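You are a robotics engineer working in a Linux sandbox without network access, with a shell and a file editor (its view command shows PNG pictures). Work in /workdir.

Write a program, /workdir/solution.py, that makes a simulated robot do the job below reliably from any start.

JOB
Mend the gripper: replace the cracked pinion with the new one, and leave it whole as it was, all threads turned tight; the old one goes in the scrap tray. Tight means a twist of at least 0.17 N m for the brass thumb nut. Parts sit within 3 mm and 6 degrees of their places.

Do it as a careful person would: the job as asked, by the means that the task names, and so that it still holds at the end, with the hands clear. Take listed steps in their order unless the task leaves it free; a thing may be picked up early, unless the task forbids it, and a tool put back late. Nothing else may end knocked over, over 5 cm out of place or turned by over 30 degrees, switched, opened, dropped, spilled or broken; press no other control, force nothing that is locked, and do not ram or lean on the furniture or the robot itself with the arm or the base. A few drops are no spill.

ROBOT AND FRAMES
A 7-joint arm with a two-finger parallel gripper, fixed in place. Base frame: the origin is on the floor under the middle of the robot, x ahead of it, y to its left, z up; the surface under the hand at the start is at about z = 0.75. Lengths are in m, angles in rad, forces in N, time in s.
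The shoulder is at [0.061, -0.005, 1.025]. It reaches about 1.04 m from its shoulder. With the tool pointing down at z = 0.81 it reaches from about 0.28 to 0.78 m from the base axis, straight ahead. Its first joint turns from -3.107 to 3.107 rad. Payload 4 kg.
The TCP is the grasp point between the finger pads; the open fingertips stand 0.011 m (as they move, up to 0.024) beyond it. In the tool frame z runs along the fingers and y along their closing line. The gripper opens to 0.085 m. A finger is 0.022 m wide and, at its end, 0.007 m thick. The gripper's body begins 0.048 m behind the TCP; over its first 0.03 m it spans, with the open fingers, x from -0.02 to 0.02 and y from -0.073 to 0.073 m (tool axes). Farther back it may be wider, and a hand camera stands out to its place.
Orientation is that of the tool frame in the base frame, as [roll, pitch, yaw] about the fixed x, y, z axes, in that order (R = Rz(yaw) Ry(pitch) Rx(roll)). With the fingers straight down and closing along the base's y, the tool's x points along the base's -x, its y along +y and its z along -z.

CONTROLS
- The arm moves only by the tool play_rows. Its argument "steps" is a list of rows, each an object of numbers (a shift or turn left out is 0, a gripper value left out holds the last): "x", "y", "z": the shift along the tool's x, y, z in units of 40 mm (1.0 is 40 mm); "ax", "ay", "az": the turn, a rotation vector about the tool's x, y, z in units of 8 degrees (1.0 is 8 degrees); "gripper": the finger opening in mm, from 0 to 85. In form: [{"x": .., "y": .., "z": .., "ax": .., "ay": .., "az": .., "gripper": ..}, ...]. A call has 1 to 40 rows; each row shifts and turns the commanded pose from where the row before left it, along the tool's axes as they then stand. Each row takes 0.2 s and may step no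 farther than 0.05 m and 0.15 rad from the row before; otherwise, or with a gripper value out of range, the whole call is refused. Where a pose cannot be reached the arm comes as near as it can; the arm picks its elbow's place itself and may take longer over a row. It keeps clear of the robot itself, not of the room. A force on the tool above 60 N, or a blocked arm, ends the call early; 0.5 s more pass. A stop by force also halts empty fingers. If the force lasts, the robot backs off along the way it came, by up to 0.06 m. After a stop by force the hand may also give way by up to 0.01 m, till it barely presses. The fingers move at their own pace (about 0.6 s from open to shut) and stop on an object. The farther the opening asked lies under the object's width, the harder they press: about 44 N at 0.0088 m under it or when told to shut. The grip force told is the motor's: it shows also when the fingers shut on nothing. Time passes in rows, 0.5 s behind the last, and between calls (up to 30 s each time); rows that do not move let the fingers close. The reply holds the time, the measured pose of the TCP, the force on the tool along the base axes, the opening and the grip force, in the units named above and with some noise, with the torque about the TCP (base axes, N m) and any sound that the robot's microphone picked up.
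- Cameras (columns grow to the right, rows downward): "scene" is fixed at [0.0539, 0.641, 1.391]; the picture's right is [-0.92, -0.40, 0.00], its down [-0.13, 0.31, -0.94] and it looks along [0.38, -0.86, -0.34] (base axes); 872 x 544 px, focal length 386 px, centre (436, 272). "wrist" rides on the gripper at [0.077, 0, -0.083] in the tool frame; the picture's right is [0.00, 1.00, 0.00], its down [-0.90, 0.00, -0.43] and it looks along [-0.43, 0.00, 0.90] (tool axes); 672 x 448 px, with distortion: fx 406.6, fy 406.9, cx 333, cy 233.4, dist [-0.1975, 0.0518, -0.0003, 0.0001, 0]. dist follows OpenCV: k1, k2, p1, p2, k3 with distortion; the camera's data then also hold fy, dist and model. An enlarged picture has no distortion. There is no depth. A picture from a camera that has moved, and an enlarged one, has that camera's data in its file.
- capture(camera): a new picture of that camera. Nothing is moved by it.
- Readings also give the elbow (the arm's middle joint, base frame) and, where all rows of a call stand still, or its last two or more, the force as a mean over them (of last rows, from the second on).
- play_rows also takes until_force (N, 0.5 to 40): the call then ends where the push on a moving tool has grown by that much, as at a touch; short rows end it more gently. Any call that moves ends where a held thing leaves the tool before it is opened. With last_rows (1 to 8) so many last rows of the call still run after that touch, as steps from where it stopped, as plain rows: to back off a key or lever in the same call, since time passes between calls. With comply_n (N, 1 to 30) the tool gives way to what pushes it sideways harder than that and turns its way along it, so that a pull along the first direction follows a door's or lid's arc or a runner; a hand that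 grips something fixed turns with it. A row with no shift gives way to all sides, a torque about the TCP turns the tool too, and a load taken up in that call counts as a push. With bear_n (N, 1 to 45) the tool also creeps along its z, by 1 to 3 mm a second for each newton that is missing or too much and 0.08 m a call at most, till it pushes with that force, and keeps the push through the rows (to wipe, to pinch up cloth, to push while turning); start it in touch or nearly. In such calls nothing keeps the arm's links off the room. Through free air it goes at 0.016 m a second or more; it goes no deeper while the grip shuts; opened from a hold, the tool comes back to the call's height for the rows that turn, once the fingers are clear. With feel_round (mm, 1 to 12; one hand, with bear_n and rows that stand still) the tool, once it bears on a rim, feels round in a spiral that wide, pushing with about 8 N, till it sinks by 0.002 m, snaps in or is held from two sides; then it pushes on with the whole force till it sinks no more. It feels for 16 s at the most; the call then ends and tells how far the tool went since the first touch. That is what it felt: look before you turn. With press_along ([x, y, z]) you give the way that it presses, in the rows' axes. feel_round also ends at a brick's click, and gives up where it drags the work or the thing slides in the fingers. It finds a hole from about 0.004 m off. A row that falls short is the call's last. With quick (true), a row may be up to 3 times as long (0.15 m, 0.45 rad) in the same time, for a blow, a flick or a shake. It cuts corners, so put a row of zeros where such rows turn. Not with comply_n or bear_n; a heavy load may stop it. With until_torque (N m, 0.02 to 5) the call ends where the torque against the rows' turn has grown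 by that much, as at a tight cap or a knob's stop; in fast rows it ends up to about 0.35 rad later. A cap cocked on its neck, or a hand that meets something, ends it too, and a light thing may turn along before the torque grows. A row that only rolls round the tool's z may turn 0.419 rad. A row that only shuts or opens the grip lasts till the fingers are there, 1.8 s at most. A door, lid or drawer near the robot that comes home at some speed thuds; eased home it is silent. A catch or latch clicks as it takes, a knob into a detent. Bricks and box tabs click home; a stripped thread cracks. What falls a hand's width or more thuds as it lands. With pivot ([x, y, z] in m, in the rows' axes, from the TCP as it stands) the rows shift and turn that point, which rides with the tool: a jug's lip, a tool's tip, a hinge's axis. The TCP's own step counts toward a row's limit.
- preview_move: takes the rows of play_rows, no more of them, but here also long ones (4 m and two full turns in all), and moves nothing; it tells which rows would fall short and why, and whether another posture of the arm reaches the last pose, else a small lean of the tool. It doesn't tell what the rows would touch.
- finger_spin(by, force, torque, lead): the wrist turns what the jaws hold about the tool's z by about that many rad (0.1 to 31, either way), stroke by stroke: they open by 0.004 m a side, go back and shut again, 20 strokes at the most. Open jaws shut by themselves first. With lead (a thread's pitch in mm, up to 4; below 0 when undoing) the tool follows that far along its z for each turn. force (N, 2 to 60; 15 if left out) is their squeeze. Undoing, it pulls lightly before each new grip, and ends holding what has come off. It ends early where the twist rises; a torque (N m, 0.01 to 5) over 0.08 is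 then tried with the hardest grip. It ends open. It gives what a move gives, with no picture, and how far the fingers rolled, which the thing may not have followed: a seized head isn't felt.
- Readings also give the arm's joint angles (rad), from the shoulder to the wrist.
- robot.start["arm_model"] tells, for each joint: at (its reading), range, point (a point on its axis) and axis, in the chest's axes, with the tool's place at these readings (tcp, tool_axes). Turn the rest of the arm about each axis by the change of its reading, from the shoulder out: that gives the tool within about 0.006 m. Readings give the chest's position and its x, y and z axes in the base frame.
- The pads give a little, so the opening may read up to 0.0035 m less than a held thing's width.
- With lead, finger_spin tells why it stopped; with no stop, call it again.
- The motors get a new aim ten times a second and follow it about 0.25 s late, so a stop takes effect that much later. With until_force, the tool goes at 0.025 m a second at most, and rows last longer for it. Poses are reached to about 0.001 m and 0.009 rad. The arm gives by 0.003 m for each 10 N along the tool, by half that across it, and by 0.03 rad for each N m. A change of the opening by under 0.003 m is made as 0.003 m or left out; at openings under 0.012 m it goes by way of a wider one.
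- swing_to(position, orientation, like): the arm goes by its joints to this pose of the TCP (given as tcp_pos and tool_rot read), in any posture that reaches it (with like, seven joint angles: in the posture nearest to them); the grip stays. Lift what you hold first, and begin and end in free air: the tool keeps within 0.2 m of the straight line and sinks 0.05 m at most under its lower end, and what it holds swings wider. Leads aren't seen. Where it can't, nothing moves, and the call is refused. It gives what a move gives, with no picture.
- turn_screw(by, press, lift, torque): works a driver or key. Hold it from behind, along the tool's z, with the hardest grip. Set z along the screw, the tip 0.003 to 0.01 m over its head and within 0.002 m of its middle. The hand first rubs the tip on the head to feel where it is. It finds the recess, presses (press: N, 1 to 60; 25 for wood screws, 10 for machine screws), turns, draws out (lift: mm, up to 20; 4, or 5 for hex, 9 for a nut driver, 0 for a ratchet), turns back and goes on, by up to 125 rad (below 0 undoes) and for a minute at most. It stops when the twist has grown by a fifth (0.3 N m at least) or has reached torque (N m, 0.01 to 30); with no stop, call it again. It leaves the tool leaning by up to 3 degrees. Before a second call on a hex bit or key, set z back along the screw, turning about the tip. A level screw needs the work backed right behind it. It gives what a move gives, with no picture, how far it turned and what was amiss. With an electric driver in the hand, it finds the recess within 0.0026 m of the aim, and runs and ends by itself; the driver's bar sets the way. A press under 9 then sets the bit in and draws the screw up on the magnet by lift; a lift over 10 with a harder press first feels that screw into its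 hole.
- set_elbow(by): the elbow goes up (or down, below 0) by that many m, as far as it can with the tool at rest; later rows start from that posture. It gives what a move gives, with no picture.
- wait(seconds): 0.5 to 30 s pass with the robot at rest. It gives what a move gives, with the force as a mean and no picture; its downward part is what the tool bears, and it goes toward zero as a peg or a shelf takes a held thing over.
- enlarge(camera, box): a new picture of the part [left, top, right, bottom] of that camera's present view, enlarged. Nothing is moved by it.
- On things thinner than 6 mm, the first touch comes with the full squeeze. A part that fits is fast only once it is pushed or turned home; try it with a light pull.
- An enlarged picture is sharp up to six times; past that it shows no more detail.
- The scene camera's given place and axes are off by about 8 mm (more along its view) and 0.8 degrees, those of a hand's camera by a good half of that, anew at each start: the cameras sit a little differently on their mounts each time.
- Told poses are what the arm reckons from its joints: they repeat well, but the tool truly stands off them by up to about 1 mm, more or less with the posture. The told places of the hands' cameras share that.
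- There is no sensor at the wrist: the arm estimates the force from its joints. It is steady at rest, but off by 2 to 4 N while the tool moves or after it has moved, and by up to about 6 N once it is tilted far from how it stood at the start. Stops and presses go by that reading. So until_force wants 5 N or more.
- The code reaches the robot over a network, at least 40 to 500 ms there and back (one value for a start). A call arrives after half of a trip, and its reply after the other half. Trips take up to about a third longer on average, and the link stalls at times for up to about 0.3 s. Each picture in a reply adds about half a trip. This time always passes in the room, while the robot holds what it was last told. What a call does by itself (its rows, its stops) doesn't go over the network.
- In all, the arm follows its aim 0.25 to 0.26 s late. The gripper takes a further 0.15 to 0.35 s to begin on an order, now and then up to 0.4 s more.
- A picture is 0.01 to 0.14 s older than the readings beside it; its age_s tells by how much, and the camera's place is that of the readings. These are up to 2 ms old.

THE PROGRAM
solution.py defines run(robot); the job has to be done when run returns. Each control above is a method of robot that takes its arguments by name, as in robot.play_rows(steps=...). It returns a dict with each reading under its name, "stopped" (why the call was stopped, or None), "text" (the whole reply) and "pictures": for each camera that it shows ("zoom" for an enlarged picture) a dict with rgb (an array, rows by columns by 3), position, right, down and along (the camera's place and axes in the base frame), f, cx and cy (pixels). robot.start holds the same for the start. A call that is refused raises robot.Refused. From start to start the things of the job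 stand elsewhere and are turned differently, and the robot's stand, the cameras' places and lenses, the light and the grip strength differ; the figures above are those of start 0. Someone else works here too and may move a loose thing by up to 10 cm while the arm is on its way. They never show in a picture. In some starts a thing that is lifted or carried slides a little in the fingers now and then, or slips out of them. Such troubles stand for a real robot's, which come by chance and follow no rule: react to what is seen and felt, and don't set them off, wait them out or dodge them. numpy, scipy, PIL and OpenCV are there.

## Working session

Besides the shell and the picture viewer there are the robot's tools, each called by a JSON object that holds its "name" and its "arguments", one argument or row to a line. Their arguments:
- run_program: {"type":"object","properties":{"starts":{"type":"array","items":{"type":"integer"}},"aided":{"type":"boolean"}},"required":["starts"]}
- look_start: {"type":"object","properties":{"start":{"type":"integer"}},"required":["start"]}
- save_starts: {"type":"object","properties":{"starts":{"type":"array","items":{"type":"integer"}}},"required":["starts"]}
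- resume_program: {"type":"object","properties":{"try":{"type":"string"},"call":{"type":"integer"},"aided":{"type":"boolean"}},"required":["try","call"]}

Start 0 reads:
time: 0.0
tcp_pos: [0.4476, -0.1021, 1.0958]
tool_rot: [3.141, 0.0, 3.142]
contact_force: [0.0, 0.0, 0.0]
torque: [0.0, 0.0, 0.0]
opening: 0.0851
grasp_force: 0.1
joint angles: [0.241, 0.23, 0.654, 1.477, -0.14, 1.484, -2.73]
elbow: [0.1581, 0.0171, 1.434]
chest position: [0.0, 0.0, 1.0247]
chest axes: [[1.0, 0.0, 0.0], [0.0, 1.0, 0.0], [0.0, 0.0, 1.0]]
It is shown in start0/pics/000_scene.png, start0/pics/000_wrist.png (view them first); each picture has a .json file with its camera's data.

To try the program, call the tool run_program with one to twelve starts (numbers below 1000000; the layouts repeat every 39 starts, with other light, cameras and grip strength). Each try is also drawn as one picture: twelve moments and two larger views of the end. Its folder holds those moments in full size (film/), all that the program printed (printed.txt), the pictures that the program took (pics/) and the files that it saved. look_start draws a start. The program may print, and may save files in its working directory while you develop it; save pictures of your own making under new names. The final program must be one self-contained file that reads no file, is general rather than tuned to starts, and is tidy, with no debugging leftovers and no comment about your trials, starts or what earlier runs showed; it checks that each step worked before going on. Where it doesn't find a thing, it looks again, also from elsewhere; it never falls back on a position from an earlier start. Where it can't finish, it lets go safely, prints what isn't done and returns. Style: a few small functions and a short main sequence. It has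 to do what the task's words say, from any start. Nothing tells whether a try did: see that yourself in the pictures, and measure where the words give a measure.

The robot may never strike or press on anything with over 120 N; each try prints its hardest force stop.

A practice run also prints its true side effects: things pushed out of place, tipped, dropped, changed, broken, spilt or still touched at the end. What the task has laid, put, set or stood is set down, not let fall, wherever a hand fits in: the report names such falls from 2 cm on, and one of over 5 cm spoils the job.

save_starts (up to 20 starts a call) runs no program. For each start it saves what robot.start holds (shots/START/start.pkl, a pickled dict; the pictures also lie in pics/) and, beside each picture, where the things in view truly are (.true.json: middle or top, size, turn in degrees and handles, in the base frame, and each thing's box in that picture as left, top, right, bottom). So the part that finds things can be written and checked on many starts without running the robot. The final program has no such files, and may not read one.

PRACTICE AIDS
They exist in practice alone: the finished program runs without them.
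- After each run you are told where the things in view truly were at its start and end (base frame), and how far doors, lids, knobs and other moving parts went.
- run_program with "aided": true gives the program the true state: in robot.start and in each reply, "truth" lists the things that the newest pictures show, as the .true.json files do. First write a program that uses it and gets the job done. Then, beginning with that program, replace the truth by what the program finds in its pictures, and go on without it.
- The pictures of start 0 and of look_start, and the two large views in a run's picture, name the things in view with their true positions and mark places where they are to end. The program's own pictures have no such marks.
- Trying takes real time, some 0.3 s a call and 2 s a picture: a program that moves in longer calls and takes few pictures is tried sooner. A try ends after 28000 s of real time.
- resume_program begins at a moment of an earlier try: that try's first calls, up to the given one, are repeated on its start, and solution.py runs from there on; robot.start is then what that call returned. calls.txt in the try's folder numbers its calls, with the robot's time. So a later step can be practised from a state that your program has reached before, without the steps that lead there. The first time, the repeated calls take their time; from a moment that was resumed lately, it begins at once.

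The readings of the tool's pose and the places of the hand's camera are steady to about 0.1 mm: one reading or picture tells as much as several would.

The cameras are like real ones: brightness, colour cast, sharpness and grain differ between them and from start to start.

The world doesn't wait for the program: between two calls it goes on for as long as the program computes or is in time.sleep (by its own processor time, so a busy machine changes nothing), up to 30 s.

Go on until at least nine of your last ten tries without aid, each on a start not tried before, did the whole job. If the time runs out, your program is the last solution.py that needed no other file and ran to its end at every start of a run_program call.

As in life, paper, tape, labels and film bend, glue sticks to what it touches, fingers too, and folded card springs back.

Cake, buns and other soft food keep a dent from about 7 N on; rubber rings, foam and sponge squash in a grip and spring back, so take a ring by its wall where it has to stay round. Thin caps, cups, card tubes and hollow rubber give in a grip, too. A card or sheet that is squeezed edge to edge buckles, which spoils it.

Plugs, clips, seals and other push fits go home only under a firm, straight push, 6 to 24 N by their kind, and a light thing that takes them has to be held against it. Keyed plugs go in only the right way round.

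```bash
cd /workdir; ls -laR . | head -50; cat start0/pics/*.json
```

```text
.:
total 16
drwxr-xr-x  4 agent agent 4096 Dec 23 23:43 .
drwxr-xr-x 22 root  root  4096 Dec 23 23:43 ..
drwxr-xr-x  2 agent agent 4096 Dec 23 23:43 pics
drwxr-xr-x  3 agent agent 4096 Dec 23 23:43 start0

./pics:
total 8
drwxr-xr-x 2 agent agent 4096 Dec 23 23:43 .
drwxr-xr-x 4 agent agent 4096 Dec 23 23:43 ..

./start0:
total 12
drwxr-xr-x 3 agent agent 4096 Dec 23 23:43 .
drwxr-xr-x 4 agent agent 4096 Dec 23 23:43 ..
drwxr-xr-x 2 agent agent 4096 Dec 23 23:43 pics

./start0/pics:
total 960
drwxr-xr-x 2 agent agent   4096 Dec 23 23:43 .
drwxr-xr-x 3 agent agent   4096 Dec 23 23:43 ..
-rw-r--r-- 1 agent agent    196 Jan  1  1970 000_scene.json
-rw-r--r-- 1 agent agent 524866 Jan  1  1970 000_scene.png
-rw-r--r-- 1 agent agent    277 Jan  1  1970 000_wrist.json
-rw-r--r-- 1 agent agent 434455 Jan  1  1970 000_wrist.png
{"position": [0.0539, 0.641, 1.391], "right": [-0.9167, -0.3995, 0.0], "down": [-0.1341, 0.3076, -0.942], "along": [0.3764, -0.8636, -0.3355], "f": 386.0, "cx": 436.0, "cy": 272.0, "age_s": 0.042}{"position": [0.3714, -0.1021, 1.1789], "right": [-0.0009, 1.0, -0.0013], "down": [0.9029, 0.0013, 0.4299], "along": [0.4299, -0.0008, -0.9029], "f": 406.6, "cx": 333.0, "cy": 233.4, "fy": 406.9, "dist": [-0.1975, 0.0518, -0.0003, 0.0001, 0], "model": "radial", "age_s": 0.045}
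```

View /workdir/start0/pics/000_scene.png

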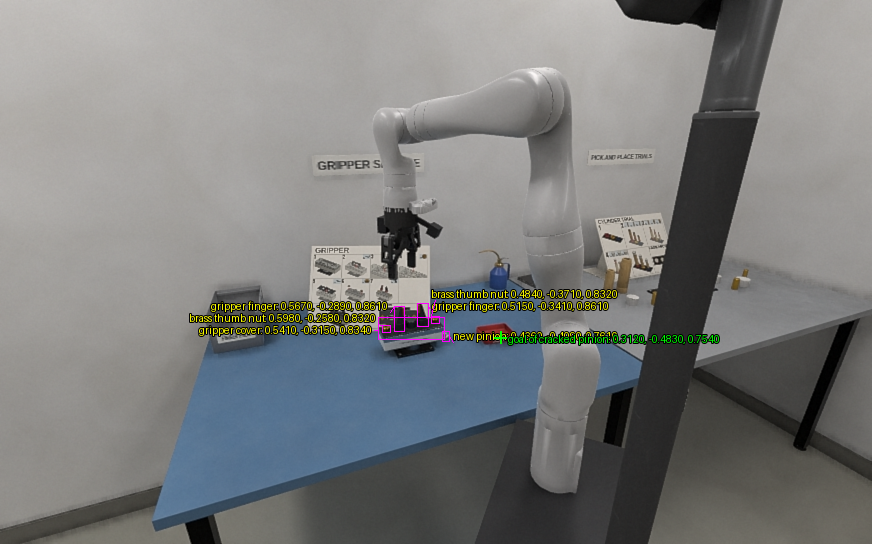

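View /workdir/start0/pics/000_wrist.png

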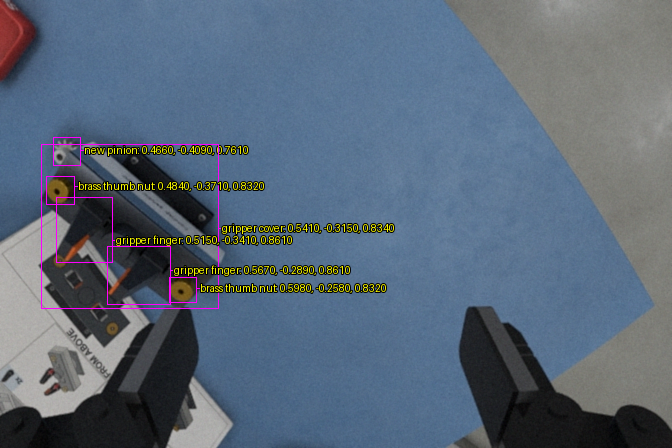

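{"name": "save_starts", "arguments": {
  "starts": [0,1,2,3,4,5,6,7,8,9,10,11,12,13,14,15,16,17,18,19]
}}

```text
shots/0: start.pkl, pics/000_scene.true.json, pics/000_wrist.true.json
shots/1: start.pkl, pics/000_scene.true.json, pics/000_wrist.true.json
shots/2: start.pkl, pics/000_scene.true.json, pics/000_wrist.true.json
shots/3: start.pkl, pics/000_scene.true.json, pics/000_wrist.true.json
shots/4: start.pkl, pics/000_scene.true.json, pics/000_wrist.true.json
shots/5: start.pkl, pics/000_scene.true.json, pics/000_wrist.true.json
shots/6: start.pkl, pics/000_scene.true.json, pics/000_wrist.true.json
shots/7: start.pkl, pics/000_scene.true.json, pics/000_wrist.true.json
shots/8: start.pkl, pics/000_scene.true.json, pics/000_wrist.true.json
shots/9: start.pkl, pics/000_scene.true.json, pics/000_wrist.true.json
shots/10: start.pkl, pics/000_scene.true.json, pics/000_wrist.true.json
shots/11: start.pkl, pics/000_scene.true.json, pics/000_wrist.true.json
shots/12: start.pkl, pics/000_scene.true.json, pics/000_wrist.true.json
shots/13: start.pkl, pics/000_scene.true.json, pics/000_wrist.true.json
shots/14: start.pkl, pics/000_scene.true.json, pics/000_wrist.true.json
shots/15: start.pkl, pics/000_scene.true.json, pics/000_wrist.true.json
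shots/16: start.pkl, pics/000_scene.true.json, pics/000_wrist.true.json
shots/17: start.pkl, pics/000_scene.true.json, pics/000_wrist.true.json
shots/18: start.pkl, pics/000_scene.true.json, pics/000_wrist.true.json
shots/19: start.pkl, pics/000_scene.true.json, pics/000_wrist.true.json
```

{"name": "look_start", "arguments": {
  "start": 1
}}

```text
time: 0.0
tcp_pos: [0.2651, -0.3763, 1.0694]
tool_rot: [-3.14, 0.0, 3.141]
contact_force: [0.0, 0.0, 0.0]
torque: [0.0, 0.0, 0.0]
opening: 0.0853
grasp_force: 0.1
joint angles: [-1.063, 0.283, 0.016, 1.447, -0.003, 1.41, -2.063]
elbow: [0.112, -0.1051, 1.4289]
chest position: [-0.0001, 0.0001, 1.0246]
chest axes: [[1.0, -0.0002, 0.0], [0.0002, 1.0, 0.0], [0.0, 0.0, 1.0]]
pictures: runs/002_start1/pics/000_scene.png, runs/002_start1/pics/000_wrist.png
```

```bash
cd /workdir; ls -R shots/0; cat shots/0/pics/*.true.json; echo; python3 -c "
import pickle
d=pickle.load(open('shots/0/start.pkl','rb'))
for k,v in d.items():
    if k!='pictures': print(k,v)
for k,v in d['pictures'].items():
    print(k,{a:b for a,b in v.items() if a!='rgb'})
"; nproc; free -g; python3 -c "import cv2,scipy,numpy;print(cv2.__version__,scipy.__version__,numpy.__version__)"; pip list 2>/dev/null
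```

```text
shots/0:
pics
start.pkl

shots/0/pics:
000_scene.json
000_scene.png
000_scene.true.json
000_wrist.json
000_wrist.png
000_wrist.true.json
{"time_s": 0.0, "things": [{"name": "new pinion", "centre": [0.466, -0.409, 0.761], "size": [0.034, 0.034, 0.022], "yaw": 53.0, "tilt": 0, "foot_top_z": [0.75, 0.772], "box": [442, 331, 449, 341]}, {"name": "gripper cover", "centre": [0.541, -0.315, 0.834], "size": [0.192, 0.07, 0.03], "yaw": -135.0, "tilt": 0, "foot_top_z": [0.819, 0.849], "box": [378, 317, 444, 339]}, {"name": "gripper finger", "centre": [0.515, -0.341, 0.861], "size": [0.028, 0.026, 0.07], "yaw": -135.0, "tilt": 0, "foot_top_z": [0.826, 0.896], "box": [417, 303, 428, 326]}, {"name": "brass thumb nut", "centre": [0.598, -0.258, 0.832], "size": [0.024, 0.024, 0.015], "yaw": -135.0, "tilt": 0, "foot_top_z": [0.824, 0.839], "box": [382, 325, 390, 332]}, {"name": "gripper finger", "centre": [0.567, -0.289, 0.861], "size": [0.028, 0.026, 0.07], "yaw": 45.0, "tilt": 0, "foot_top_z": [0.826, 0.896], "box": [394, 306, 404, 331]}, {"name": "brass thumb nut", "centre": [0.484, -0.371, 0.832], "size": [0.024, 0.024, 0.015], "yaw": -135.0, "tilt": 0, "foot_top_z": [0.824, 0.839], "box": [431, 316, 439, 323]}, {"name": "scrap tray", "top": [0.312, -0.483, 0.754], "size": [0.104, 0.079], "yaw": -141.0}]}{"time_s": 0.0, "things": [{"name": "new pinion", "centre": [0.466, -0.409, 0.761], "size": [0.034, 0.034, 0.022], "yaw": 53.0, "tilt": 0, "foot_top_z": [0.75, 0.772], "box": [53, 137, 80, 165]}, {"name": "gripper cover", "centre": [0.541, -0.315, 0.834], "size": [0.192, 0.07, 0.03], "yaw": -135.0, "tilt": 0, "foot_top_z": [0.819, 0.849], "box": [41, 144, 218, 308]}, {"name": "gripper finger", "centre": [0.515, -0.341, 0.861], "size": [0.028, 0.026, 0.07], "yaw": -135.0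, "tilt": 0, "foot_top_z": [0.826, 0.896], "box": [56, 197, 112, 262]}, {"name": "brass thumb nut", "centre": [0.598, -0.258, 0.832], "size": [0.024, 0.024, 0.015], "yaw": -135.0, "tilt": 0, "foot_top_z": [0.824, 0.839], "box": [169, 277, 196, 302]}, {"name": "gripper finger", "centre": [0.567, -0.289, 0.861], "size": [0.028, 0.026, 0.07], "yaw": 45.0, "tilt": 0, "foot_top_z": [0.826, 0.896], "box": [107, 246, 170, 304]}, {"name": "brass thumb nut", "centre": [0.484, -0.371, 0.832], "size": [0.024, 0.024, 0.015], "yaw": -135.0, "tilt": 0, "foot_top_z": [0.824, 0.839], "box": [46, 176, 74, 204]}, {"name": "scrap tray", "top": [0.312, -0.483, 0.754], "size": [0.104, 0.079], "yaw": -141.0}]}
stopped None
text time: 0.0
tcp_pos: [0.4476, -0.1021, 1.0958]
tool_rot: [3.141, 0.0, 3.142]
contact_force: [0.0, 0.0, 0.0]
torque: [0.0, 0.0, 0.0]
opening: 0.0851
grasp_force: 0.1
joint angles: [0.241, 0.23, 0.654, 1.477, -0.14, 1.484, -2.73]
elbow: [0.1581, 0.0171, 1.434]
chest position: [0.0, 0.0, 1.0247]
chest axes: [[1.0, 0.0, 0.0], [0.0, 1.0, 0.0], [0.0, 0.0, 1.0]]
time 0.0
tcp_pos [0.4476, -0.1021, 1.0958]
tool_rot [3.141, 0.0, 3.142]
contact_force [0.0, 0.0, 0.0]
torque [0.0, 0.0, 0.0]
opening 0.0851
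grasp_force 0.1
joint angles [0.241, 0.23, 0.654, 1.477, -0.14, 1.484, -2.73]
elbow [0.1581, 0.0171, 1.434]
chest position [0.0, 0.0, 1.0247]
chest axes [[1.0, 0.0, 0.0], [0.0, 1.0, 0.0], [0.0, 0.0, 1.0]]
arm_model {'at': [0.2412, 0.22969, 0.65397, 1.47585, -0.13893, 1.4837, -2.72917], 'range': [[-3.05433, 3.05433], [-2.19911, 2.19911], [-3.05433, 3.05433], [0.03491, 2.53073], [-3.05433, 3.05433], [-2.04204, 2.04204], [-3.05433, 3.05433]], 'point': [[0.06, 0.0, -0.1284], [0.0613, -0.0052, 0.0], [0.1093, 0.0, 0.2049], [0.1583, 0.0173, 0.4088], [0.351, -0.0601, 0.3897], [0.4477, -0.1022, 0.3805], [0.4477, -0.1021, 0.213]], 'axis': [[0.0, 0.0, 1.0], [-0.2388, 0.9711, 0.0], [-0.221, -0.0544, -0.9738], [0.3857, 0.9122, -0.1385], [-0.9127, 0.3992, 0.0874], [0.4007, 0.9162, -0.0005], [0.0006, 0.0003, 1.0]], 'slides': [False, False, False, False, False, False, False], 'tcp': [0.4476, -0.1022, 0.071], 'tool_axes': [[-1.0, -0.0001, 0.0006], [-0.0001, 1.0, -0.0003], [-0.0006, -0.0003, -1.0]]}
scene {'position': array([0.0539, 0.641 , 1.391 ]), 'right': array([-0.9167, -0.3995,  0.    ]), 'down': array([-0.1341,  0.3076, -0.942 ]), 'along': array([ 0.3764, -0.8636, -0.3355]), 'f': 386.0, 'cx': 436.0, 'cy': 272.0, 'age_s': 0.042}
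wrist {'position': array([ 0.3714, -0.1021,  1.1789]), 'right': array([-9.0e-04,  1.0e+00, -1.3e-03]), 'down': array([0.9029, 0.0013, 0.4299]), 'along': array([ 4.299e-01, -8.000e-04, -9.029e-01]), 'f': 406.6, 'cx': 333.0, 'cy': 233.4, 'fy': 406.9, 'dist': array([-1.975e-01,  5.180e-02, -3.000e-04,  1.000e-04,  0.000e+00]), 'model': 'radial', 'age_s': 0.045}
2
               total        used        free      shared  buff/cache   available
Mem:               3           0           3           0           0           3
Swap:              0           0           0
4.12.0 1.16.1 2.3.5
```

View /workdir/runs/002_start1/pics/000_scene.png

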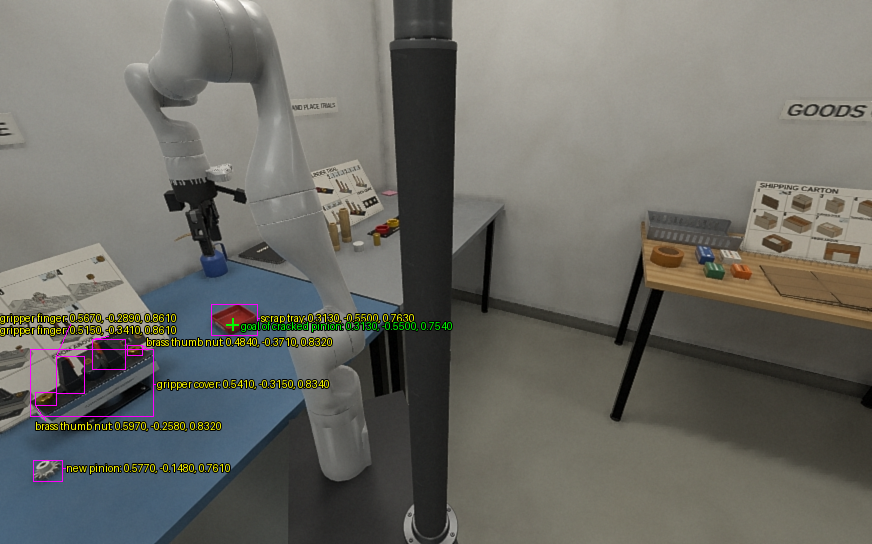

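View /workdir/runs/002_start1/pics/000_wrist.png

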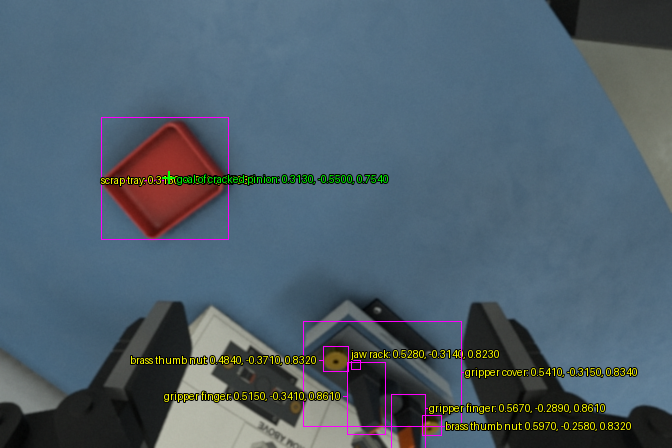

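{"name": "save_starts", "arguments": {
  "starts": [20,21,22,23,24,25,26,27,28,29,30,31,32,33,34,35,36,37,38,39]
}}

```text
shots/20: start.pkl, pics/000_scene.true.json, pics/000_wrist.true.json
shots/21: start.pkl, pics/000_scene.true.json, pics/000_wrist.true.json
shots/22: start.pkl, pics/000_scene.true.json, pics/000_wrist.true.json
shots/23: start.pkl, pics/000_scene.true.json, pics/000_wrist.true.json
shots/24: start.pkl, pics/000_scene.true.json, pics/000_wrist.true.json
shots/25: start.pkl, pics/000_scene.true.json, pics/000_wrist.true.json
shots/26: start.pkl, pics/000_scene.true.json, pics/000_wrist.true.json
shots/27: start.pkl, pics/000_scene.true.json, pics/000_wrist.true.json
shots/28: start.pkl, pics/000_scene.true.json, pics/000_wrist.true.json
shots/29: start.pkl, pics/000_scene.true.json, pics/000_wrist.true.json
shots/30: start.pkl, pics/000_scene.true.json, pics/000_wrist.true.json
shots/31: start.pkl, pics/000_scene.true.json, pics/000_wrist.true.json
shots/32: start.pkl, pics/000_scene.true.json, pics/000_wrist.true.json
shots/33: start.pkl, pics/000_scene.true.json, pics/000_wrist.true.json
shots/34: start.pkl, pics/000_scene.true.json, pics/000_wrist.true.json
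shots/35: start.pkl, pics/000_scene.true.json, pics/000_wrist.true.json
shots/36: start.pkl, pics/000_scene.true.json, pics/000_wrist.true.json
shots/37: start.pkl, pics/000_scene.true.json, pics/000_wrist.true.json
shots/38: start.pkl, pics/000_scene.true.json, pics/000_wrist.true.json
shots/39: start.pkl, pics/000_scene.true.json, pics/000_wrist.true.json
```

```bash
cd /workdir; cat > tab.py <<'E'
import json,pickle
for s in range(40):
    d=pickle.load(open(f'shots/{s}/start.pkl','rb'))
    th={}
    for c in ('scene','wrist'):
        for t in json.load(open(f'shots/{s}/pics/000_{c}.true.json'))['things']:
            k=(t['name'],tuple(t.get('centre',t.get('top'))))
            th.setdefault(k,[t,''])[1]+=c[0] if 'box' in t else ''
    print(s,'tcp',d['tcp_pos'],d['tool_rot'],'chest',d['chest position'],'cam',d['pictures']['scene']['position'],d['pictures']['scene']['f'], d['pictures']['wrist']['f'],d['pictures']['wrist']['rgb'].shape)
    for k,(t,c) in sorted(th.items()):
        if k[0] in('gripper finger','brass thumb nut') and s>3: continue
        print('    ',k,t['size'],t['yaw'],c)
E
python3 tab.py
```

```text
0 tcp [0.4476, -0.1021, 1.0958] [3.141, 0.0, 3.142] chest [0.0, 0.0, 1.0247] cam [0.0539 0.641  1.391 ] 386.0 406.6 (448, 672, 3)
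     ('brass thumb nut', (0.484, -0.371, 0.832)) [0.024, 0.024, 0.015] -135.0 sw
     ('brass thumb nut', (0.598, -0.258, 0.832)) [0.024, 0.024, 0.015] -135.0 sw
     ('gripper cover', (0.541, -0.315, 0.834)) [0.192, 0.07, 0.03] -135.0 sw
     ('gripper finger', (0.515, -0.341, 0.861)) [0.028, 0.026, 0.07] -135.0 sw
     ('gripper finger', (0.567, -0.289, 0.861)) [0.028, 0.026, 0.07] 45.0 sw
     ('new pinion', (0.466, -0.409, 0.761)) [0.034, 0.034, 0.022] 53.0 sw
     ('scrap tray', (0.312, -0.483, 0.754)) [0.104, 0.079] -141.0 
1 tcp [0.2651, -0.3763, 1.0694] [-3.14, 0.0, 3.141] chest [-0.0001, 0.0001, 1.0246] cam [0.0468 0.4913 1.3898] 359.8 406.6 (448, 672, 3)
     ('brass thumb nut', (0.484, -0.371, 0.832)) [0.024, 0.024, 0.015] -135.0 sw
     ('brass thumb nut', (0.597, -0.258, 0.832)) [0.024, 0.024, 0.015] -135.0 sw
     ('gripper cover', (0.541, -0.315, 0.834)) [0.192, 0.07, 0.03] -135.0 sw
     ('gripper finger', (0.515, -0.341, 0.861)) [0.028, 0.026, 0.07] -135.0 sw
     ('gripper finger', (0.567, -0.289, 0.861)) [0.028, 0.026, 0.07] 45.0 sw
     ('jaw rack', (0.528, -0.314, 0.823)) [0.077, 0.036, 0.034] -135.0 w
     ('new pinion', (0.577, -0.148, 0.761)) [0.034, 0.034, 0.022] -68.0 s
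     ('scrap tray', (0.313, -0.55, 0.754)) [0.104, 0.079] 124.0 
     ('scrap tray', (0.313, -0.55, 0.763)) [0.11, 0.085, 0.026] 124.0 sw
2 tcp [0.2913, -0.3303, 1.0416] [3.141, 0.0, 3.142] chest [0.0, -0.0, 1.0249] cam [0.0481 0.4935 1.5466] 339.3 406.6 (448, 672, 3)
     ('brass thumb nut', (0.484, -0.371, 0.832)) [0.024, 0.024, 0.015] -135.0 sw
     ('brass thumb nut', (0.597, -0.258, 0.832)) [0.024, 0.024, 0.015] -135.0 sw
     ('gripper cover', (0.541, -0.315, 0.834)) [0.192, 0.07, 0.03] -135.0 sw
     ('gripper finger', (0.515, -0.341, 0.861)) [0.028, 0.026, 0.07] -135.0 sw
     ('gripper finger', (0.567, -0.289, 0.861)) [0.028, 0.026, 0.07] 45.0 sw
     ('jaw rack', (0.528, -0.314, 0.823)) [0.077, 0.036, 0.034] -135.0 w
     ('new pinion', (0.352, -0.444, 0.761)) [0.034, 0.034, 0.022] -84.0 sw
     ('scrap tray', (0.333, -0.583, 0.754)) [0.104, 0.079] -158.0 
     ('scrap tray', (0.333, -0.583, 0.763)) [0.11, 0.085, 0.026] -158.0 sw
3 tcp [0.376, -0.0114, 1.1259] [3.14, 0.002, 3.14] chest [-0.0001, -0.0, 1.0247] cam [0.0495 0.4908 1.3895] 445.0 406.6 (448, 672, 3)
     ('brass thumb nut', (0.449, -0.407, 0.832)) [0.024, 0.024, 0.015] -135.0 sw
     ('brass thumb nut', (0.562, -0.294, 0.832)) [0.024, 0.024, 0.015] -135.0 sw
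     ('gripper cover', (0.506, -0.35, 0.834)) [0.192, 0.07, 0.03] -135.0 sw
     ('gripper finger', (0.479, -0.376, 0.861)) [0.028, 0.026, 0.07] -135.0 sw
     ('gripper finger', (0.532, -0.324, 0.861)) [0.028, 0.026, 0.07] 45.0 sw
     ('new pinion', (0.382, -0.447, 0.761)) [0.034, 0.034, 0.022] 16.0 sw
     ('scrap tray', (0.236, -0.472, 0.754)) [0.104, 0.079] -175.0 
4 tcp [0.4568, 0.0522, 1.0341] [3.142, 0.0, 3.141] chest [-0.0, -0.0, 1.0249] cam [0.0592 0.4906 1.3928] 399.3 406.6 (448, 672, 3)
     ('gripper cover', (0.576, -0.35, 0.834)) [0.192, 0.07, 0.03] -135.0 sw
     ('new pinion', (0.461, -0.416, 0.761)) [0.034, 0.034, 0.022] 14.0 s
     ('scrap tray', (0.337, -0.464, 0.754)) [0.104, 0.079] 47.0 
5 tcp [0.4595, 0.0169, 1.1202] [3.141, 0.0, 3.141] chest [-0.0001, 0.0002, 1.0249] cam [0.0498 0.4904 1.3903] 327.3 406.6 (448, 672, 3)
     ('gripper cover', (0.612, -0.244, 0.834)) [0.192, 0.07, 0.03] -135.0 sw
     ('new pinion', (0.413, -0.201, 0.761)) [0.034, 0.034, 0.022] -122.0 sw
     ('scrap tray', (0.465, -0.325, 0.754)) [0.104, 0.079] 14.0 
6 tcp [0.3247, -0.29, 1.107] [3.14, -0.002, -3.14] chest [-0.0, -0.0, 1.0248] cam [0.3954 0.6424 1.549 ] 440.4 406.6 (448, 672, 3)
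     ('gripper cover', (0.506, -0.35, 0.834)) [0.192, 0.07, 0.03] -135.0 sw
     ('new pinion', (0.545, -0.485, 0.761)) [0.034, 0.034, 0.022] 58.0 w
     ('scrap tray', (0.254, -0.488, 0.754)) [0.104, 0.079] -124.0 
     ('scrap tray', (0.254, -0.488, 0.763)) [0.11, 0.085, 0.026] -124.0 sw
7 tcp [0.3712, -0.2697, 1.1359] [-3.141, 0.0, 3.14] chest [-0.0001, -0.0002, 1.0248] cam [0.2268 0.4926 1.3916] 446.9 406.6 (448, 672, 3)
     ('gripper cover', (0.612, -0.315, 0.834)) [0.192, 0.07, 0.03] -135.0 sw
     ('new pinion', (0.412, -0.288, 0.761)) [0.034, 0.034, 0.022] 117.0 sw
     ('scrap tray', (0.519, -0.227, 0.754)) [0.104, 0.079] -131.0 
     ('scrap tray', (0.519, -0.227, 0.763)) [0.11, 0.085, 0.026] -131.0 sw
8 tcp [0.4464, -0.0824, 1.1358] [-3.141, 0.0, 3.142] chest [-0.0001, -0.0, 1.0247] cam [0.214  0.4915 1.5467] 326.8 406.6 (448, 672, 3)
     ('gripper cover', (0.47, -0.385, 0.834)) [0.192, 0.07, 0.03] -135.0 sw
     ('jaw rack', (0.458, -0.385, 0.823)) [0.077, 0.036, 0.034] -135.0 w
     ('new pinion', (0.293, -0.431, 0.761)) [0.034, 0.034, 0.022] -56.0 sw
     ('scrap tray', (0.21, -0.536, 0.754)) [0.104, 0.079] 163.0 
9 tcp [0.4594, -0.0213, 1.0327] [3.14, 0.0, 3.142] chest [-0.0001, -0.0, 1.0248] cam [ 0.2267 -0.499   1.5466] 440.5 406.6 (448, 672, 3)
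     ('gripper cover', (0.647, -0.35, 0.834)) [0.192, 0.07, 0.03] -135.0 sw
     ('new pinion', (0.618, -0.456, 0.761)) [0.034, 0.034, 0.022] -135.0 s
     ('scrap tray', (0.464, -0.471, 0.754)) [0.104, 0.079] 19.0 
10 tcp [0.2424, -0.2877, 1.1125] [-3.14, 0.002, 3.138] chest [0.0001, 0.0002, 1.0247] cam [ 0.3966 -0.4976  1.545 ] 333.1 406.6 (448, 672, 3)
     ('gripper cover', (0.576, -0.35, 0.834)) [0.192, 0.07, 0.03] -135.0 sw
     ('new pinion', (0.651, -0.436, 0.761)) [0.034, 0.034, 0.022] 164.0 sw
     ('scrap tray', (0.454, -0.412, 0.754)) [0.104, 0.079] 142.0 
     ('scrap tray', (0.454, -0.412, 0.763)) [0.11, 0.085, 0.026] 142.0 sw
11 tcp [0.4338, 0.1039, 1.1292] [3.14, 0.001, -3.141] chest [0.0, 0.0, 1.0247] cam [0.0585 0.6439 1.3941] 360.9 406.6 (448, 672, 3)
     ('gripper cover', (0.647, -0.35, 0.834)) [0.192, 0.07, 0.03] -135.0 sw
     ('new pinion', (0.514, -0.519, 0.761)) [0.034, 0.034, 0.022] -43.0 s
     ('scrap tray', (0.44, -0.313, 0.754)) [0.104, 0.079] -37.0 
12 tcp [0.3563, -0.2788, 1.1306] [-3.141, 0.0, -3.142] chest [0.0, -0.0001, 1.025] cam [0.2166 0.6426 1.388 ] 363.4 406.6 (448, 672, 3)
     ('gripper cover', (0.541, -0.385, 0.834)) [0.192, 0.07, 0.03] -135.0 sw
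     ('new pinion', (0.32, -0.423, 0.761)) [0.034, 0.034, 0.022] -26.0 sw
     ('scrap tray', (0.253, -0.608, 0.754)) [0.104, 0.079] -115.0 
13 tcp [0.4575, -0.0482, 1.0902] [3.142, 0.002, 3.14] chest [-0.0001, 0.0001, 1.0248] cam [0.0495 0.4901 1.3913] 349.7 406.6 (448, 672, 3)
     ('gripper cover', (0.576, -0.279, 0.834)) [0.192, 0.07, 0.03] -135.0 sw
     ('new pinion', (0.591, -0.111, 0.761)) [0.034, 0.034, 0.022] -139.0 sw
     ('scrap tray', (0.312, -0.527, 0.754)) [0.104, 0.079] -162.0 
14 tcp [0.2548, -0.277, 1.1323] [3.141, 0.0, -3.142] chest [-0.0001, -0.0001, 1.0247] cam [0.0552 0.4911 1.3925] 394.4 406.6 (448, 672, 3)
     ('gripper cover', (0.576, -0.421, 0.834)) [0.192, 0.07, 0.03] -135.0 sw
     ('new pinion', (0.449, -0.419, 0.761)) [0.034, 0.034, 0.022] 161.0 sw
     ('scrap tray', (0.401, -0.544, 0.754)) [0.104, 0.079] -32.0 
15 tcp [0.4427, 0.0069, 1.0513] [-3.142, 0.002, 3.142] chest [0.0001, 0.0, 1.025] cam [ 0.2236 -0.4939  1.3869] 367.9 406.6 (448, 672, 3)
     ('gripper cover', (0.705, 0.21, 0.834)) [0.192, 0.07, 0.03] -90.0 sw
     ('new pinion', (0.74, 0.101, 0.761)) [0.034, 0.034, 0.022] 5.0 sw
     ('scrap tray', (0.745, -0.161, 0.754)) [0.104, 0.079] -95.0 
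16 tcp [0.3648, 0.0929, 1.1358] [-3.138, 0.004, -3.135] chest [0.0001, -0.0001, 1.025] cam [0.2283 0.6447 1.391 ] 326.1 406.6 (448, 672, 3)
     ('gripper cover', (0.647, -0.279, 0.834)) [0.192, 0.07, 0.03] -135.0 sw
     ('new pinion', (0.775, -0.186, 0.761)) [0.034, 0.034, 0.022] 108.0 s
     ('scrap tray', (0.547, -0.433, 0.754)) [0.104, 0.079] 31.0 
17 tcp [0.4586, 0.0319, 1.0935] [-3.142, 0.0, 3.142] chest [0.0001, -0.0, 1.0249] cam [0.227  0.4953 1.3884] 346.3 406.6 (448, 672, 3)
     ('gripper cover', (0.576, -0.421, 0.834)) [0.192, 0.07, 0.03] -135.0 sw
     ('new pinion', (0.447, -0.609, 0.761)) [0.034, 0.034, 0.022] 129.0 s
     ('scrap tray', (0.34, -0.547, 0.754)) [0.104, 0.079] -62.0 
18 tcp [0.3644, -0.28, 1.1083] [-3.142, 0.0, 3.141] chest [0.0001, -0.0, 1.0247] cam [0.0561 0.495  1.5478] 392.8 406.6 (448, 672, 3)
     ('gripper cover', (0.647, -0.35, 0.834)) [0.192, 0.07, 0.03] -135.0 sw
     ('new pinion', (0.524, -0.486, 0.761)) [0.034, 0.034, 0.022] 58.0 sw
     ('scrap tray', (0.374, -0.586, 0.754)) [0.104, 0.079] -145.0 
19 tcp [0.3452, -0.3074, 1.0487] [-3.141, 0.0, -3.142] chest [-0.0001, -0.0001, 1.0247] cam [0.2208 0.6407 1.5499] 348.0 406.6 (448, 672, 3)
     ('gripper cover', (0.506, -0.35, 0.834)) [0.192, 0.07, 0.03] -135.0 sw
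     ('jaw rack', (0.518, -0.351, 0.823)) [0.077, 0.036, 0.034] 45.0 w
     ('leaflet', (0.653, -0.504, 0.883)) [0.42, 0.193, 0.265] -120.0 sw
     ('new pinion', (0.349, -0.529, 0.761)) [0.034, 0.034, 0.022] 139.0 sw
     ('scrap tray', (0.279, -0.417, 0.754)) [0.104, 0.079] 169.0 
     ('scrap tray', (0.279, -0.417, 0.763)) [0.11, 0.085, 0.026] 169.0 sw
20 tcp [0.1211, -0.3563, 1.1043] [-3.141, 0.0, 3.14] chest [-0.0, -0.0001, 1.0247] cam [ 0.4006 -0.6454  1.5452] 427.0 406.6 (448, 672, 3)
     ('gripper cover', (0.647, -0.35, 0.834)) [0.192, 0.07, 0.03] -135.0 sw
     ('new pinion', (0.628, -0.491, 0.761)) [0.034, 0.034, 0.022] 65.0 sw
     ('scrap tray', (0.351, -0.466, 0.754)) [0.104, 0.079] -15.0 
     ('scrap tray', (0.351, -0.466, 0.763)) [0.11, 0.085, 0.026] -15.0 sw
21 tcp [0.1249, -0.3547, 1.0891] [-3.141, 0.0, -3.142] chest [-0.0001, -0.0, 1.0249] cam [0.0556 0.644  1.5481] 378.2 406.6 (448, 672, 3)
     ('gripper cover', (0.576, -0.35, 0.834)) [0.192, 0.07, 0.03] -135.0 sw
     ('new pinion', (0.475, -0.439, 0.761)) [0.034, 0.034, 0.022] -162.0 sw
     ('scrap tray', (0.398, -0.259, 0.754)) [0.104, 0.079] -37.0 
     ('scrap tray', (0.398, -0.259, 0.763)) [0.11, 0.085, 0.026] -37.0 sw
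22 tcp [0.5041, -0.1521, 1.0445] [-3.141, -0.002, 3.139] chest [0.0001, -0.0, 1.025] cam [0.0495 0.4906 1.39  ] 380.8 406.6 (448, 672, 3)
     ('gripper cover', (0.612, -0.315, 0.834)) [0.192, 0.07, 0.03] -135.0 sw
     ('new pinion', (0.523, -0.414, 0.761)) [0.034, 0.034, 0.022] 133.0 sw
     ('scrap tray', (0.396, -0.556, 0.754)) [0.104, 0.079] 35.0 
23 tcp [0.0632, -0.3706, 1.1024] [3.139, 0.0, -3.14] chest [-0.0, 0.0001, 1.0249] cam [0.3996 0.6412 1.5491] 393.7 406.6 (448, 672, 3)
     ('gripper cover', (0.612, -0.385, 0.834)) [0.192, 0.07, 0.03] -135.0 sw
     ('new pinion', (0.401, -0.391, 0.761)) [0.034, 0.034, 0.022] 114.0 sw
     ('scrap tray', (0.46, -0.613, 0.754)) [0.104, 0.079] -100.0 
24 tcp [0.2979, -0.3454, 1.0486] [3.142, 0.0, -3.141] chest [-0.0, -0.0001, 1.0249] cam [0.225  0.4943 1.3874] 395.1 406.6 (448, 672, 3)
     ('gripper cover', (0.576, -0.421, 0.834)) [0.192, 0.07, 0.03] -135.0 sw
     ('new pinion', (0.342, -0.499, 0.761)) [0.034, 0.034, 0.022] -23.0 sw
     ('scrap tray', (0.367, -0.677, 0.754)) [0.104, 0.079] -101.0 
     ('scrap tray', (0.367, -0.677, 0.763)) [0.11, 0.085, 0.026] -101.0 sw
25 tcp [0.0525, -0.3733, 1.1156] [-3.14, 0.002, 3.142] chest [-0.0001, -0.0, 1.025] cam [0.404  0.4909 1.5514] 415.4 406.6 (448, 672, 3)
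     ('gripper cover', (0.541, -0.385, 0.834)) [0.192, 0.07, 0.03] -135.0 sw
     ('new pinion', (0.508, -0.269, 0.761)) [0.034, 0.034, 0.022] 50.0 sw
     ('scrap tray', (0.365, -0.485, 0.754)) [0.104, 0.079] 145.0 
26 tcp [0.5356, -0.0899, 1.0371] [3.142, 0.0, 3.14] chest [-0.0002, -0.0001, 1.0249] cam [0.0547 0.4913 1.3913] 399.1 406.6 (448, 672, 3)
     ('gripper cover', (0.647, -0.35, 0.834)) [0.192, 0.07, 0.03] -135.0 sw
     ('new pinion', (0.456, -0.42, 0.761)) [0.034, 0.034, 0.022] -26.0 sw
     ('scrap tray', (0.362, -0.561, 0.754)) [0.104, 0.079] -131.0 
27 tcp [0.1803, -0.4227, 1.0271] [3.14, 0.0, -3.142] chest [-0.0, -0.0001, 1.0249] cam [0.0554 0.4942 1.3877] 393.5 406.6 (448, 672, 3)
     ('gripper cover', (0.612, -0.385, 0.834)) [0.192, 0.07, 0.03] -135.0 sw
     ('jaw rack', (0.599, -0.385, 0.823)) [0.077, 0.036, 0.034] -135.0 w
     ('new pinion', (0.705, -0.265, 0.761)) [0.034, 0.034, 0.022] 66.0 sw
     ('scrap tray', (0.483, -0.585, 0.754)) [0.104, 0.079] -167.0 
     ('scrap tray', (0.483, -0.585, 0.763)) [0.11, 0.085, 0.026] -167.0 sw
28 tcp [0.4467, 0.1092, 1.1237] [-3.142, 0.0, 3.142] chest [-0.0001, 0.0001, 1.0248] cam [0.0586 0.4942 1.393 ] 373.1 406.6 (448, 672, 3)
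     ('gripper cover', (0.647, -0.279, 0.834)) [0.192, 0.07, 0.03] -135.0 sw
     ('new pinion', (0.698, -0.122, 0.761)) [0.034, 0.034, 0.022] 102.0 sw
     ('scrap tray', (0.398, -0.447, 0.754)) [0.104, 0.079] -98.0 
29 tcp [0.1762, -0.3846, 1.0711] [3.141, -0.002, 3.141] chest [-0.0, -0.0, 1.0248] cam [0.221  0.6421 1.5478] 442.2 406.6 (448, 672, 3)
     ('gripper cover', (0.541, -0.315, 0.834)) [0.192, 0.07, 0.03] -135.0 sw
     ('jaw rack', (0.528, -0.314, 0.823)) [0.077, 0.036, 0.034] -135.0 w
     ('new pinion', (0.375, -0.385, 0.761)) [0.034, 0.034, 0.022] -56.0 sw
     ('scrap tray', (0.243, -0.492, 0.754)) [0.104, 0.079] -143.0 
     ('scrap tray', (0.243, -0.492, 0.763)) [0.11, 0.085, 0.026] -143.0 sw
30 tcp [0.4865, -0.2422, 1.0461] [-3.14, 0.0, 3.142] chest [-0.0, 0.0001, 1.0247] cam [0.4041 0.4927 1.5483] 405.2 406.6 (448, 672, 3)
     ('gripper cover', (0.47, -0.385, 0.834)) [0.192, 0.07, 0.03] -135.0 sw
     ('leaflet', (0.592, -0.532, 0.883)) [0.42, 0.193, 0.265] -147.0 sw
     ('new pinion', (0.261, -0.378, 0.761)) [0.034, 0.034, 0.022] -85.0 s
     ('scrap tray', (0.223, -0.644, 0.754)) [0.104, 0.079] -161.0 
31 tcp [0.28, -0.3646, 1.0487] [-3.141, 0.002, 3.14] chest [-0.0003, 0.0001, 1.0248] cam [ 0.0519 -0.4955  1.3853] 339.9 406.6 (448, 672, 3)
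     ('gripper cover', (0.576, -0.421, 0.834)) [0.192, 0.07, 0.03] -135.0 sw
     ('new pinion', (0.348, -0.587, 0.761)) [0.034, 0.034, 0.022] 99.0 sw
     ('scrap tray', (0.486, -0.523, 0.754)) [0.104, 0.079] 120.0 
     ('scrap tray', (0.486, -0.523, 0.763)) [0.11, 0.085, 0.026] 120.0 sw
32 tcp [0.4582, 0.0393, 1.0539] [-3.142, 0.0, 3.142] chest [-0.0, -0.0002, 1.0248] cam [ 0.2253 -0.4921  1.3902] 444.7 406.6 (448, 672, 3)
     ('gripper cover', (0.705, 0.11, 0.834)) [0.192, 0.07, 0.03] -90.0 sw
     ('new pinion', (0.659, -0.111, 0.761)) [0.034, 0.034, 0.022] -15.0 sw
     ('scrap tray', (0.717, -0.011, 0.754)) [0.104, 0.079] -156.0 
     ('scrap tray', (0.717, -0.011, 0.763)) [0.11, 0.085, 0.026] -156.0 sw
33 tcp [0.0806, -0.4522, 1.0524] [-3.142, 0.0, 3.14] chest [-0.0001, -0.0, 1.0247] cam [0.3986 0.641  1.5495] 359.6 406.6 (448, 672, 3)
     ('gripper cover', (0.541, -0.385, 0.834)) [0.192, 0.07, 0.03] -135.0 sw
     ('jaw rack', (0.528, -0.385, 0.823)) [0.077, 0.036, 0.034] -135.0 w
     ('new pinion', (0.444, -0.509, 0.761)) [0.034, 0.034, 0.022] -144.0 sw
     ('scrap tray', (0.324, -0.395, 0.754)) [0.104, 0.079] -125.0 
     ('scrap tray', (0.324, -0.395, 0.763)) [0.11, 0.085, 0.026] -125.0 sw
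34 tcp [0.4225, 0.0483, 1.1024] [3.14, 0.002, -3.141] chest [-0.0001, -0.0001, 1.0248] cam [0.0549 0.6408 1.3936] 395.9 406.6 (448, 672, 3)
     ('gripper cover', (0.541, -0.385, 0.834)) [0.192, 0.07, 0.03] -135.0 sw
     ('new pinion', (0.458, -0.248, 0.761)) [0.034, 0.034, 0.022] 86.0 sw
     ('scrap tray', (0.372, -0.341, 0.754)) [0.104, 0.079] 37.0 
35 tcp [0.0052, -0.3765, 1.1188] [3.141, 0.0, -3.142] chest [0.0001, 0.0, 1.0247] cam [ 0.2195 -0.5001  1.5441] 371.3 406.6 (448, 672, 3)
     ('gripper cover', (0.505, -0.421, 0.834)) [0.192, 0.07, 0.03] -135.0 sw
     ('new pinion', (0.418, -0.517, 0.761)) [0.034, 0.034, 0.022] 78.0 sw
     ('scrap tray', (0.199, -0.628, 0.754)) [0.104, 0.079] -160.0 
36 tcp [0.3149, -0.3352, 1.0375] [-3.141, 0.0, 3.14] chest [-0.0, 0.0001, 1.0249] cam [0.2149 0.6445 1.5473] 378.7 406.6 (448, 672, 3)
     ('gripper cover', (0.26, -0.555, 0.834)) [0.192, 0.07, 0.03] -180.0 sw
     ('new pinion', (0.136, -0.424, 0.761)) [0.034, 0.034, 0.022] -97.0 s
     ('scrap tray', (0.088, -0.578, 0.754)) [0.104, 0.079] -33.0 
     ('scrap tray', (0.088, -0.578, 0.763)) [0.11, 0.085, 0.026] -33.0 s
37 tcp [0.4297, -0.3325, 1.0604] [-3.14, 0.0, -3.14] chest [-0.0, 0.0002, 1.0249] cam [0.0573 0.6436 1.3906] 394.4 406.6 (448, 672, 3)
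     ('gripper cover', (0.647, -0.35, 0.834)) [0.192, 0.07, 0.03] -135.0 sw
     ('new pinion', (0.749, -0.262, 0.761)) [0.034, 0.034, 0.022] 74.0 s
     ('scrap tray', (0.571, -0.485, 0.754)) [0.104, 0.079] 35.0 
     ('scrap tray', (0.571, -0.485, 0.763)) [0.11, 0.085, 0.026] 35.0 sw
38 tcp [0.4655, -0.2805, 1.0514] [-3.14, 0.0, -3.14] chest [0.0, -0.0001, 1.0248] cam [0.4029 0.4906 1.3908] 387.9 406.6 (448, 672, 3)
     ('gripper cover', (0.26, -0.555, 0.834)) [0.192, 0.07, 0.03] -180.0 sw
     ('new pinion', (0.104, -0.576, 0.761)) [0.034, 0.034, 0.022] 94.0 s
     ('scrap tray', (-0.008, -0.505, 0.754)) [0.104, 0.079] -7.0 
39 tcp [0.2934, -0.3848, 1.0381] [-3.141, 0.0, -3.142] chest [0.0, -0.0002, 1.0249] cam [0.0546 0.643  1.3884] 417.7 406.6 (448, 672, 3)
     ('gripper cover', (0.541, -0.315, 0.834)) [0.192, 0.07, 0.03] -135.0 sw
     ('jaw rack', (0.528, -0.314, 0.823)) [0.077, 0.036, 0.034] -135.0 w
     ('new pinion', (0.466, -0.409, 0.761)) [0.034, 0.034, 0.022] 53.0 sw
     ('scrap tray', (0.312, -0.483, 0.754)) [0.104, 0.079] -141.0 
     ('scrap tray', (0.312, -0.483, 0.763)) [0.11, 0.085, 0.026] -141.0 sw
```

```bash
cd /workdir; cat > lib0.py <<'E'
import numpy as np, cv2
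from scipy.spatial.transform import Rotation as Rot

def pose_of(r):
    return np.array(r['tcp_pos'],float), Rot.from_euler('xyz', r['tool_rot']).as_matrix()

def down(heading, tilt=0.0):
    """fingers down, camera looking toward heading; tilt leans fingers toward heading"""
    c,s=np.cos(heading),np.sin(heading)
    R=np.array([[-c,-s,0],[-s,c,0],[0,0,-1.]])
    return R@Rot.from_rotvec([0,-tilt,0]).as_matrix()

class Arm:
    def __init__(s,robot):
        s.r=robot; s.last=robot.start; s.p,s.R=pose_of(robot.start)
    def rows(s,p,R,step=0.03,turn=0.13,grip=None):
        d=np.array(p)-s.p; w=Rot.from_matrix(s.R.T@R).as_rotvec()
        n=int(max(1,np.ceil(np.linalg.norm(d)/step),np.ceil(np.linalg.norm(w)/turn)))
        out=[];Rc=s.R
        for i in range(n):
            t=Rc.T@d/n/0.04; a=w/n/np.radians(8)
            row=dict(x=t[0],y=t[1],z=t[2],ax=a[0],ay=a[1],az=a[2])
            if grip is not None: row['gripper']=grip
            out.append({k:float(v) for k,v in row.items()}); Rc=Rc@Rot.from_rotvec(w/n).as_matrix()
        return out
    def go(s,p,R=None,step=0.03,turn=0.13,grip=None,**kw):
        if R is None: R=s.R
        rows=s.rows(p,R,step,turn,grip)
        for i in range(0,len(rows),40):
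            s.last=s.r.play_rows(steps=rows[i:i+40],**kw)
            if s.last['stopped']: break
        s.p,s.R=pose_of(s.last)
        return s.last
E
cat lib0.py > solution.py; cat >> solution.py <<'E'
def run(robot):
    a=Arm(robot)
    T={t['name']:t for t in robot.start['truth']}
    print(robot.start['truth'])
    c=np.array(T['gripper cover']['centre']); h=np.radians(-45)
    f=np.array([np.cos(h),np.sin(h),0])
    r=robot.enlarge(camera='scene',box=[300,235,450,365])
    r=a.go(c-0.08*f+[0,0,0.17],down(h,0.6)); print(r['text'], r['pictures'].keys())
    r=robot.capture(camera='wrist'); print(r['text'])
    for box in ([100,60,340,220],[330,60,570,220],[100,200,340,360],[330,200,570,360]):
        r=robot.enlarge(camera='wrist',box=box); print(r['text'], {k:v for k,v in r['pictures']['zoom'].items() if k!='rgb'}, r['pictures']['zoom']['rgb'].shape)
    r=a.go(c+[0,0,0.12],down(h)); print(r['text'])
    robot.capture(camera='wrist')
    r=a.go(c-0.04*f+[0,0,0.12],down(h)); print(r['text'])
    robot.capture(camera='wrist')
    robot.enlarge(camera='wrist',box=[150,100,520,340])
    r=a.go(c-0.12*f+[0,0,0.03],down(h,0.7)); print(r['text'])
    robot.capture(camera='wrist')
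    r=robot.enlarge(camera='wrist',box=[100,30,570,340])
    print(r['truth'])
E
```

```text
(no output)
```

{"name": "run_program", "arguments": {
  "starts": [0],
  "aided": true
}}

```text
start 0: the program ran to its end; ended at 10 s after 15 calls; force stops 0; side effects: none; picture: runs/004_start0/film.png
truly, at the start (base frame, m): new pinion middle [0.466, -0.409, 0.761], turned 53.0 degrees; gripper cover middle [0.541, -0.315, 0.834], turned -135.0 degrees; gripper finger middle [0.515, -0.341, 0.861], turned -135.0 degrees; brass thumb nut middle [0.598, -0.258, 0.832], turned -135.0 degrees; gripper finger middle [0.567, -0.289, 0.861], turned 45.0 degrees; brass thumb nut middle [0.484, -0.371, 0.832], turned -135.0 degrees; scrap tray top [0.312, -0.483, 0.754], turned -141.0 degrees
truly, at the end (base frame, m): jaw rack middle [0.529, -0.314, 0.823], turned -135.0 degrees; jaw rack middle [0.553, -0.315, 0.823], turned 45.0 degrees; new pinion middle [0.466, -0.409, 0.761], turned 53.0 degrees; gripper cover middle [0.541, -0.315, 0.834], turned -135.0 degrees; gripper finger middle [0.515, -0.341, 0.861], turned -135.0 degrees; brass thumb nut middle [0.598, -0.258, 0.832], turned -135.0 degrees; gripper finger middle [0.567, -0.289, 0.861], turned 45.0 degrees; brass thumb nut middle [0.484, -0.371, 0.832], turned -135.0 degrees; scrap tray top [0.312, -0.483, 0.754], turned -141.0 degrees; scrap tray middle [0.312, -0.483, 0.763], turned -141.0 degrees; leaflet middle [0.76, -0.434, 0.883], turned -156.0 degrees
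es: [-0.176, 0.81, 0.885, 1.155, -0.6, 1.433, -2.958]
elbow: [0.3619, -0.061, 1.3111]
joints allow a turn about the tool's z of: [0.175, -6.283]
chest position: [0.0, 0.0, 1.0247]
chest axes: [[1.0, 0.0, 0.0], [0.0, 1.0, 0.0], [0.0, 0.0, 1.0]]
time: 5.9
tcp_pos: [0.5131, -0.2857, 0.9539]
tool_rot: [3.14, 0.009, 2.356]
contact_force: [0.0, -0.3, 0.7]
torque: [0.02, -0.16, 0.03]
opening: 0.0851
grasp_force: 0.0
joint angles: [-0.082, 0.719, 0.911, 1.347, -0.569, 1.333, -2.932]
elbow: [0.3401, -0.0309, 1.3379]
joints allow a turn about the tool's z of: [0.349, -6.283]
chest position: [0.0, 0.0, 1.0247]
chest axes: [[1.0, 0.0, 0.0], [0.0, 1.0, 0.0], [0.0, 0.0, 1.0]]
time: 9.2
tcp_pos: [0.4552, -0.2313, 0.8649]
tool_rot: [-3.14, 0.695, 2.359]
contact_force: [0.7, -0.2, 1.0]
torque: [0.16, 0.19, -0.16]
opening: 0.0851
grasp_force: 0.1
joint angles: [-0.508, 0.461, -0.208, 2.402, -0.806, -0.513, -2.71]
elbow: [0.2199, -0.095, 1.402]
joints allow a turn about the tool's z of: [0.873, -6.283]
chest position: [0.0, 0.0, 1.0247]
chest axes: [[1.0, 0.0, 0.0], [0.0, 1.0, 0.0], [0.0, 0.0, 1.0]]
[{'name': 'jaw rack', 'centre': [0.529, -0.314, 0.823], 'size': [0.077, 0.036, 0.034], 'yaw': -135.0, 'tilt': 0, 'foot_top_z': [0.806, 0.839]}, {'name': 'new pinion', 'centre': [0.466, -0.409, 0.761], 'size': [0.034, 0.034, 0.022], 'yaw': 53.0, 'tilt': 0, 'foot_top_z': [0.75, 0.772]}, {'name': 'gripper cover', 'centre': [0.541, -0.315, 0.834], 'size': [0.192, 0.07, 0.03], 'yaw': -135.0, 'tilt': 0, 'foot_top_z': [0.819, 0.849]}, {'name': 'gripper finger', 'centre': [0.515, -0.341, 0.861], 'size': [0.028, 0.026, 0.07], 'yaw': -135.0, 'tilt': 0, 'foot_top_z': [0.826, 0.896]}, {'name': 'brass thumb nut', 'centre': [0.598, -0.258, 0.832], 'size': [0.024, 0.024, 0.015], 'yaw': -135.0, 'tilt': 0, 'foot_top_z':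 [0.824, 0.839]}, {'name': 'gripper finger', 'centre': [0.567, -0.289, 0.861], 'size': [0.028, 0.026, 0.07], 'yaw': 45.0, 'tilt': 0, 'foot_top_z': [0.826, 0.896]}, {'name': 'brass thumb nut', 'centre': [0.484, -0.371, 0.832], 'size': [0.024, 0.024, 0.015], 'yaw': -135.0, 'tilt': 0, 'foot_top_z': [0.824, 0.839]}, {'name': 'scrap tray', 'top': [0.312, -0.483, 0.754], 'size': [0.104, 0.079], 'yaw': -141.0}, {'name': 'scrap tray', 'centre': [0.312, -0.483, 0.763], 'size': [0.11, 0.085, 0.026], 'yaw': -141.0, 'tilt': 0, 'foot_top_z': [0.75, 0.776]}, {'name': 'leaflet', 'centre': [0.76, -0.434, 0.883], 'size': [0.42, 0.193, 0.265], 'yaw': -156.0, 'tilt': 0, 'foot_top_z': [0.75, 1.015]}]
```

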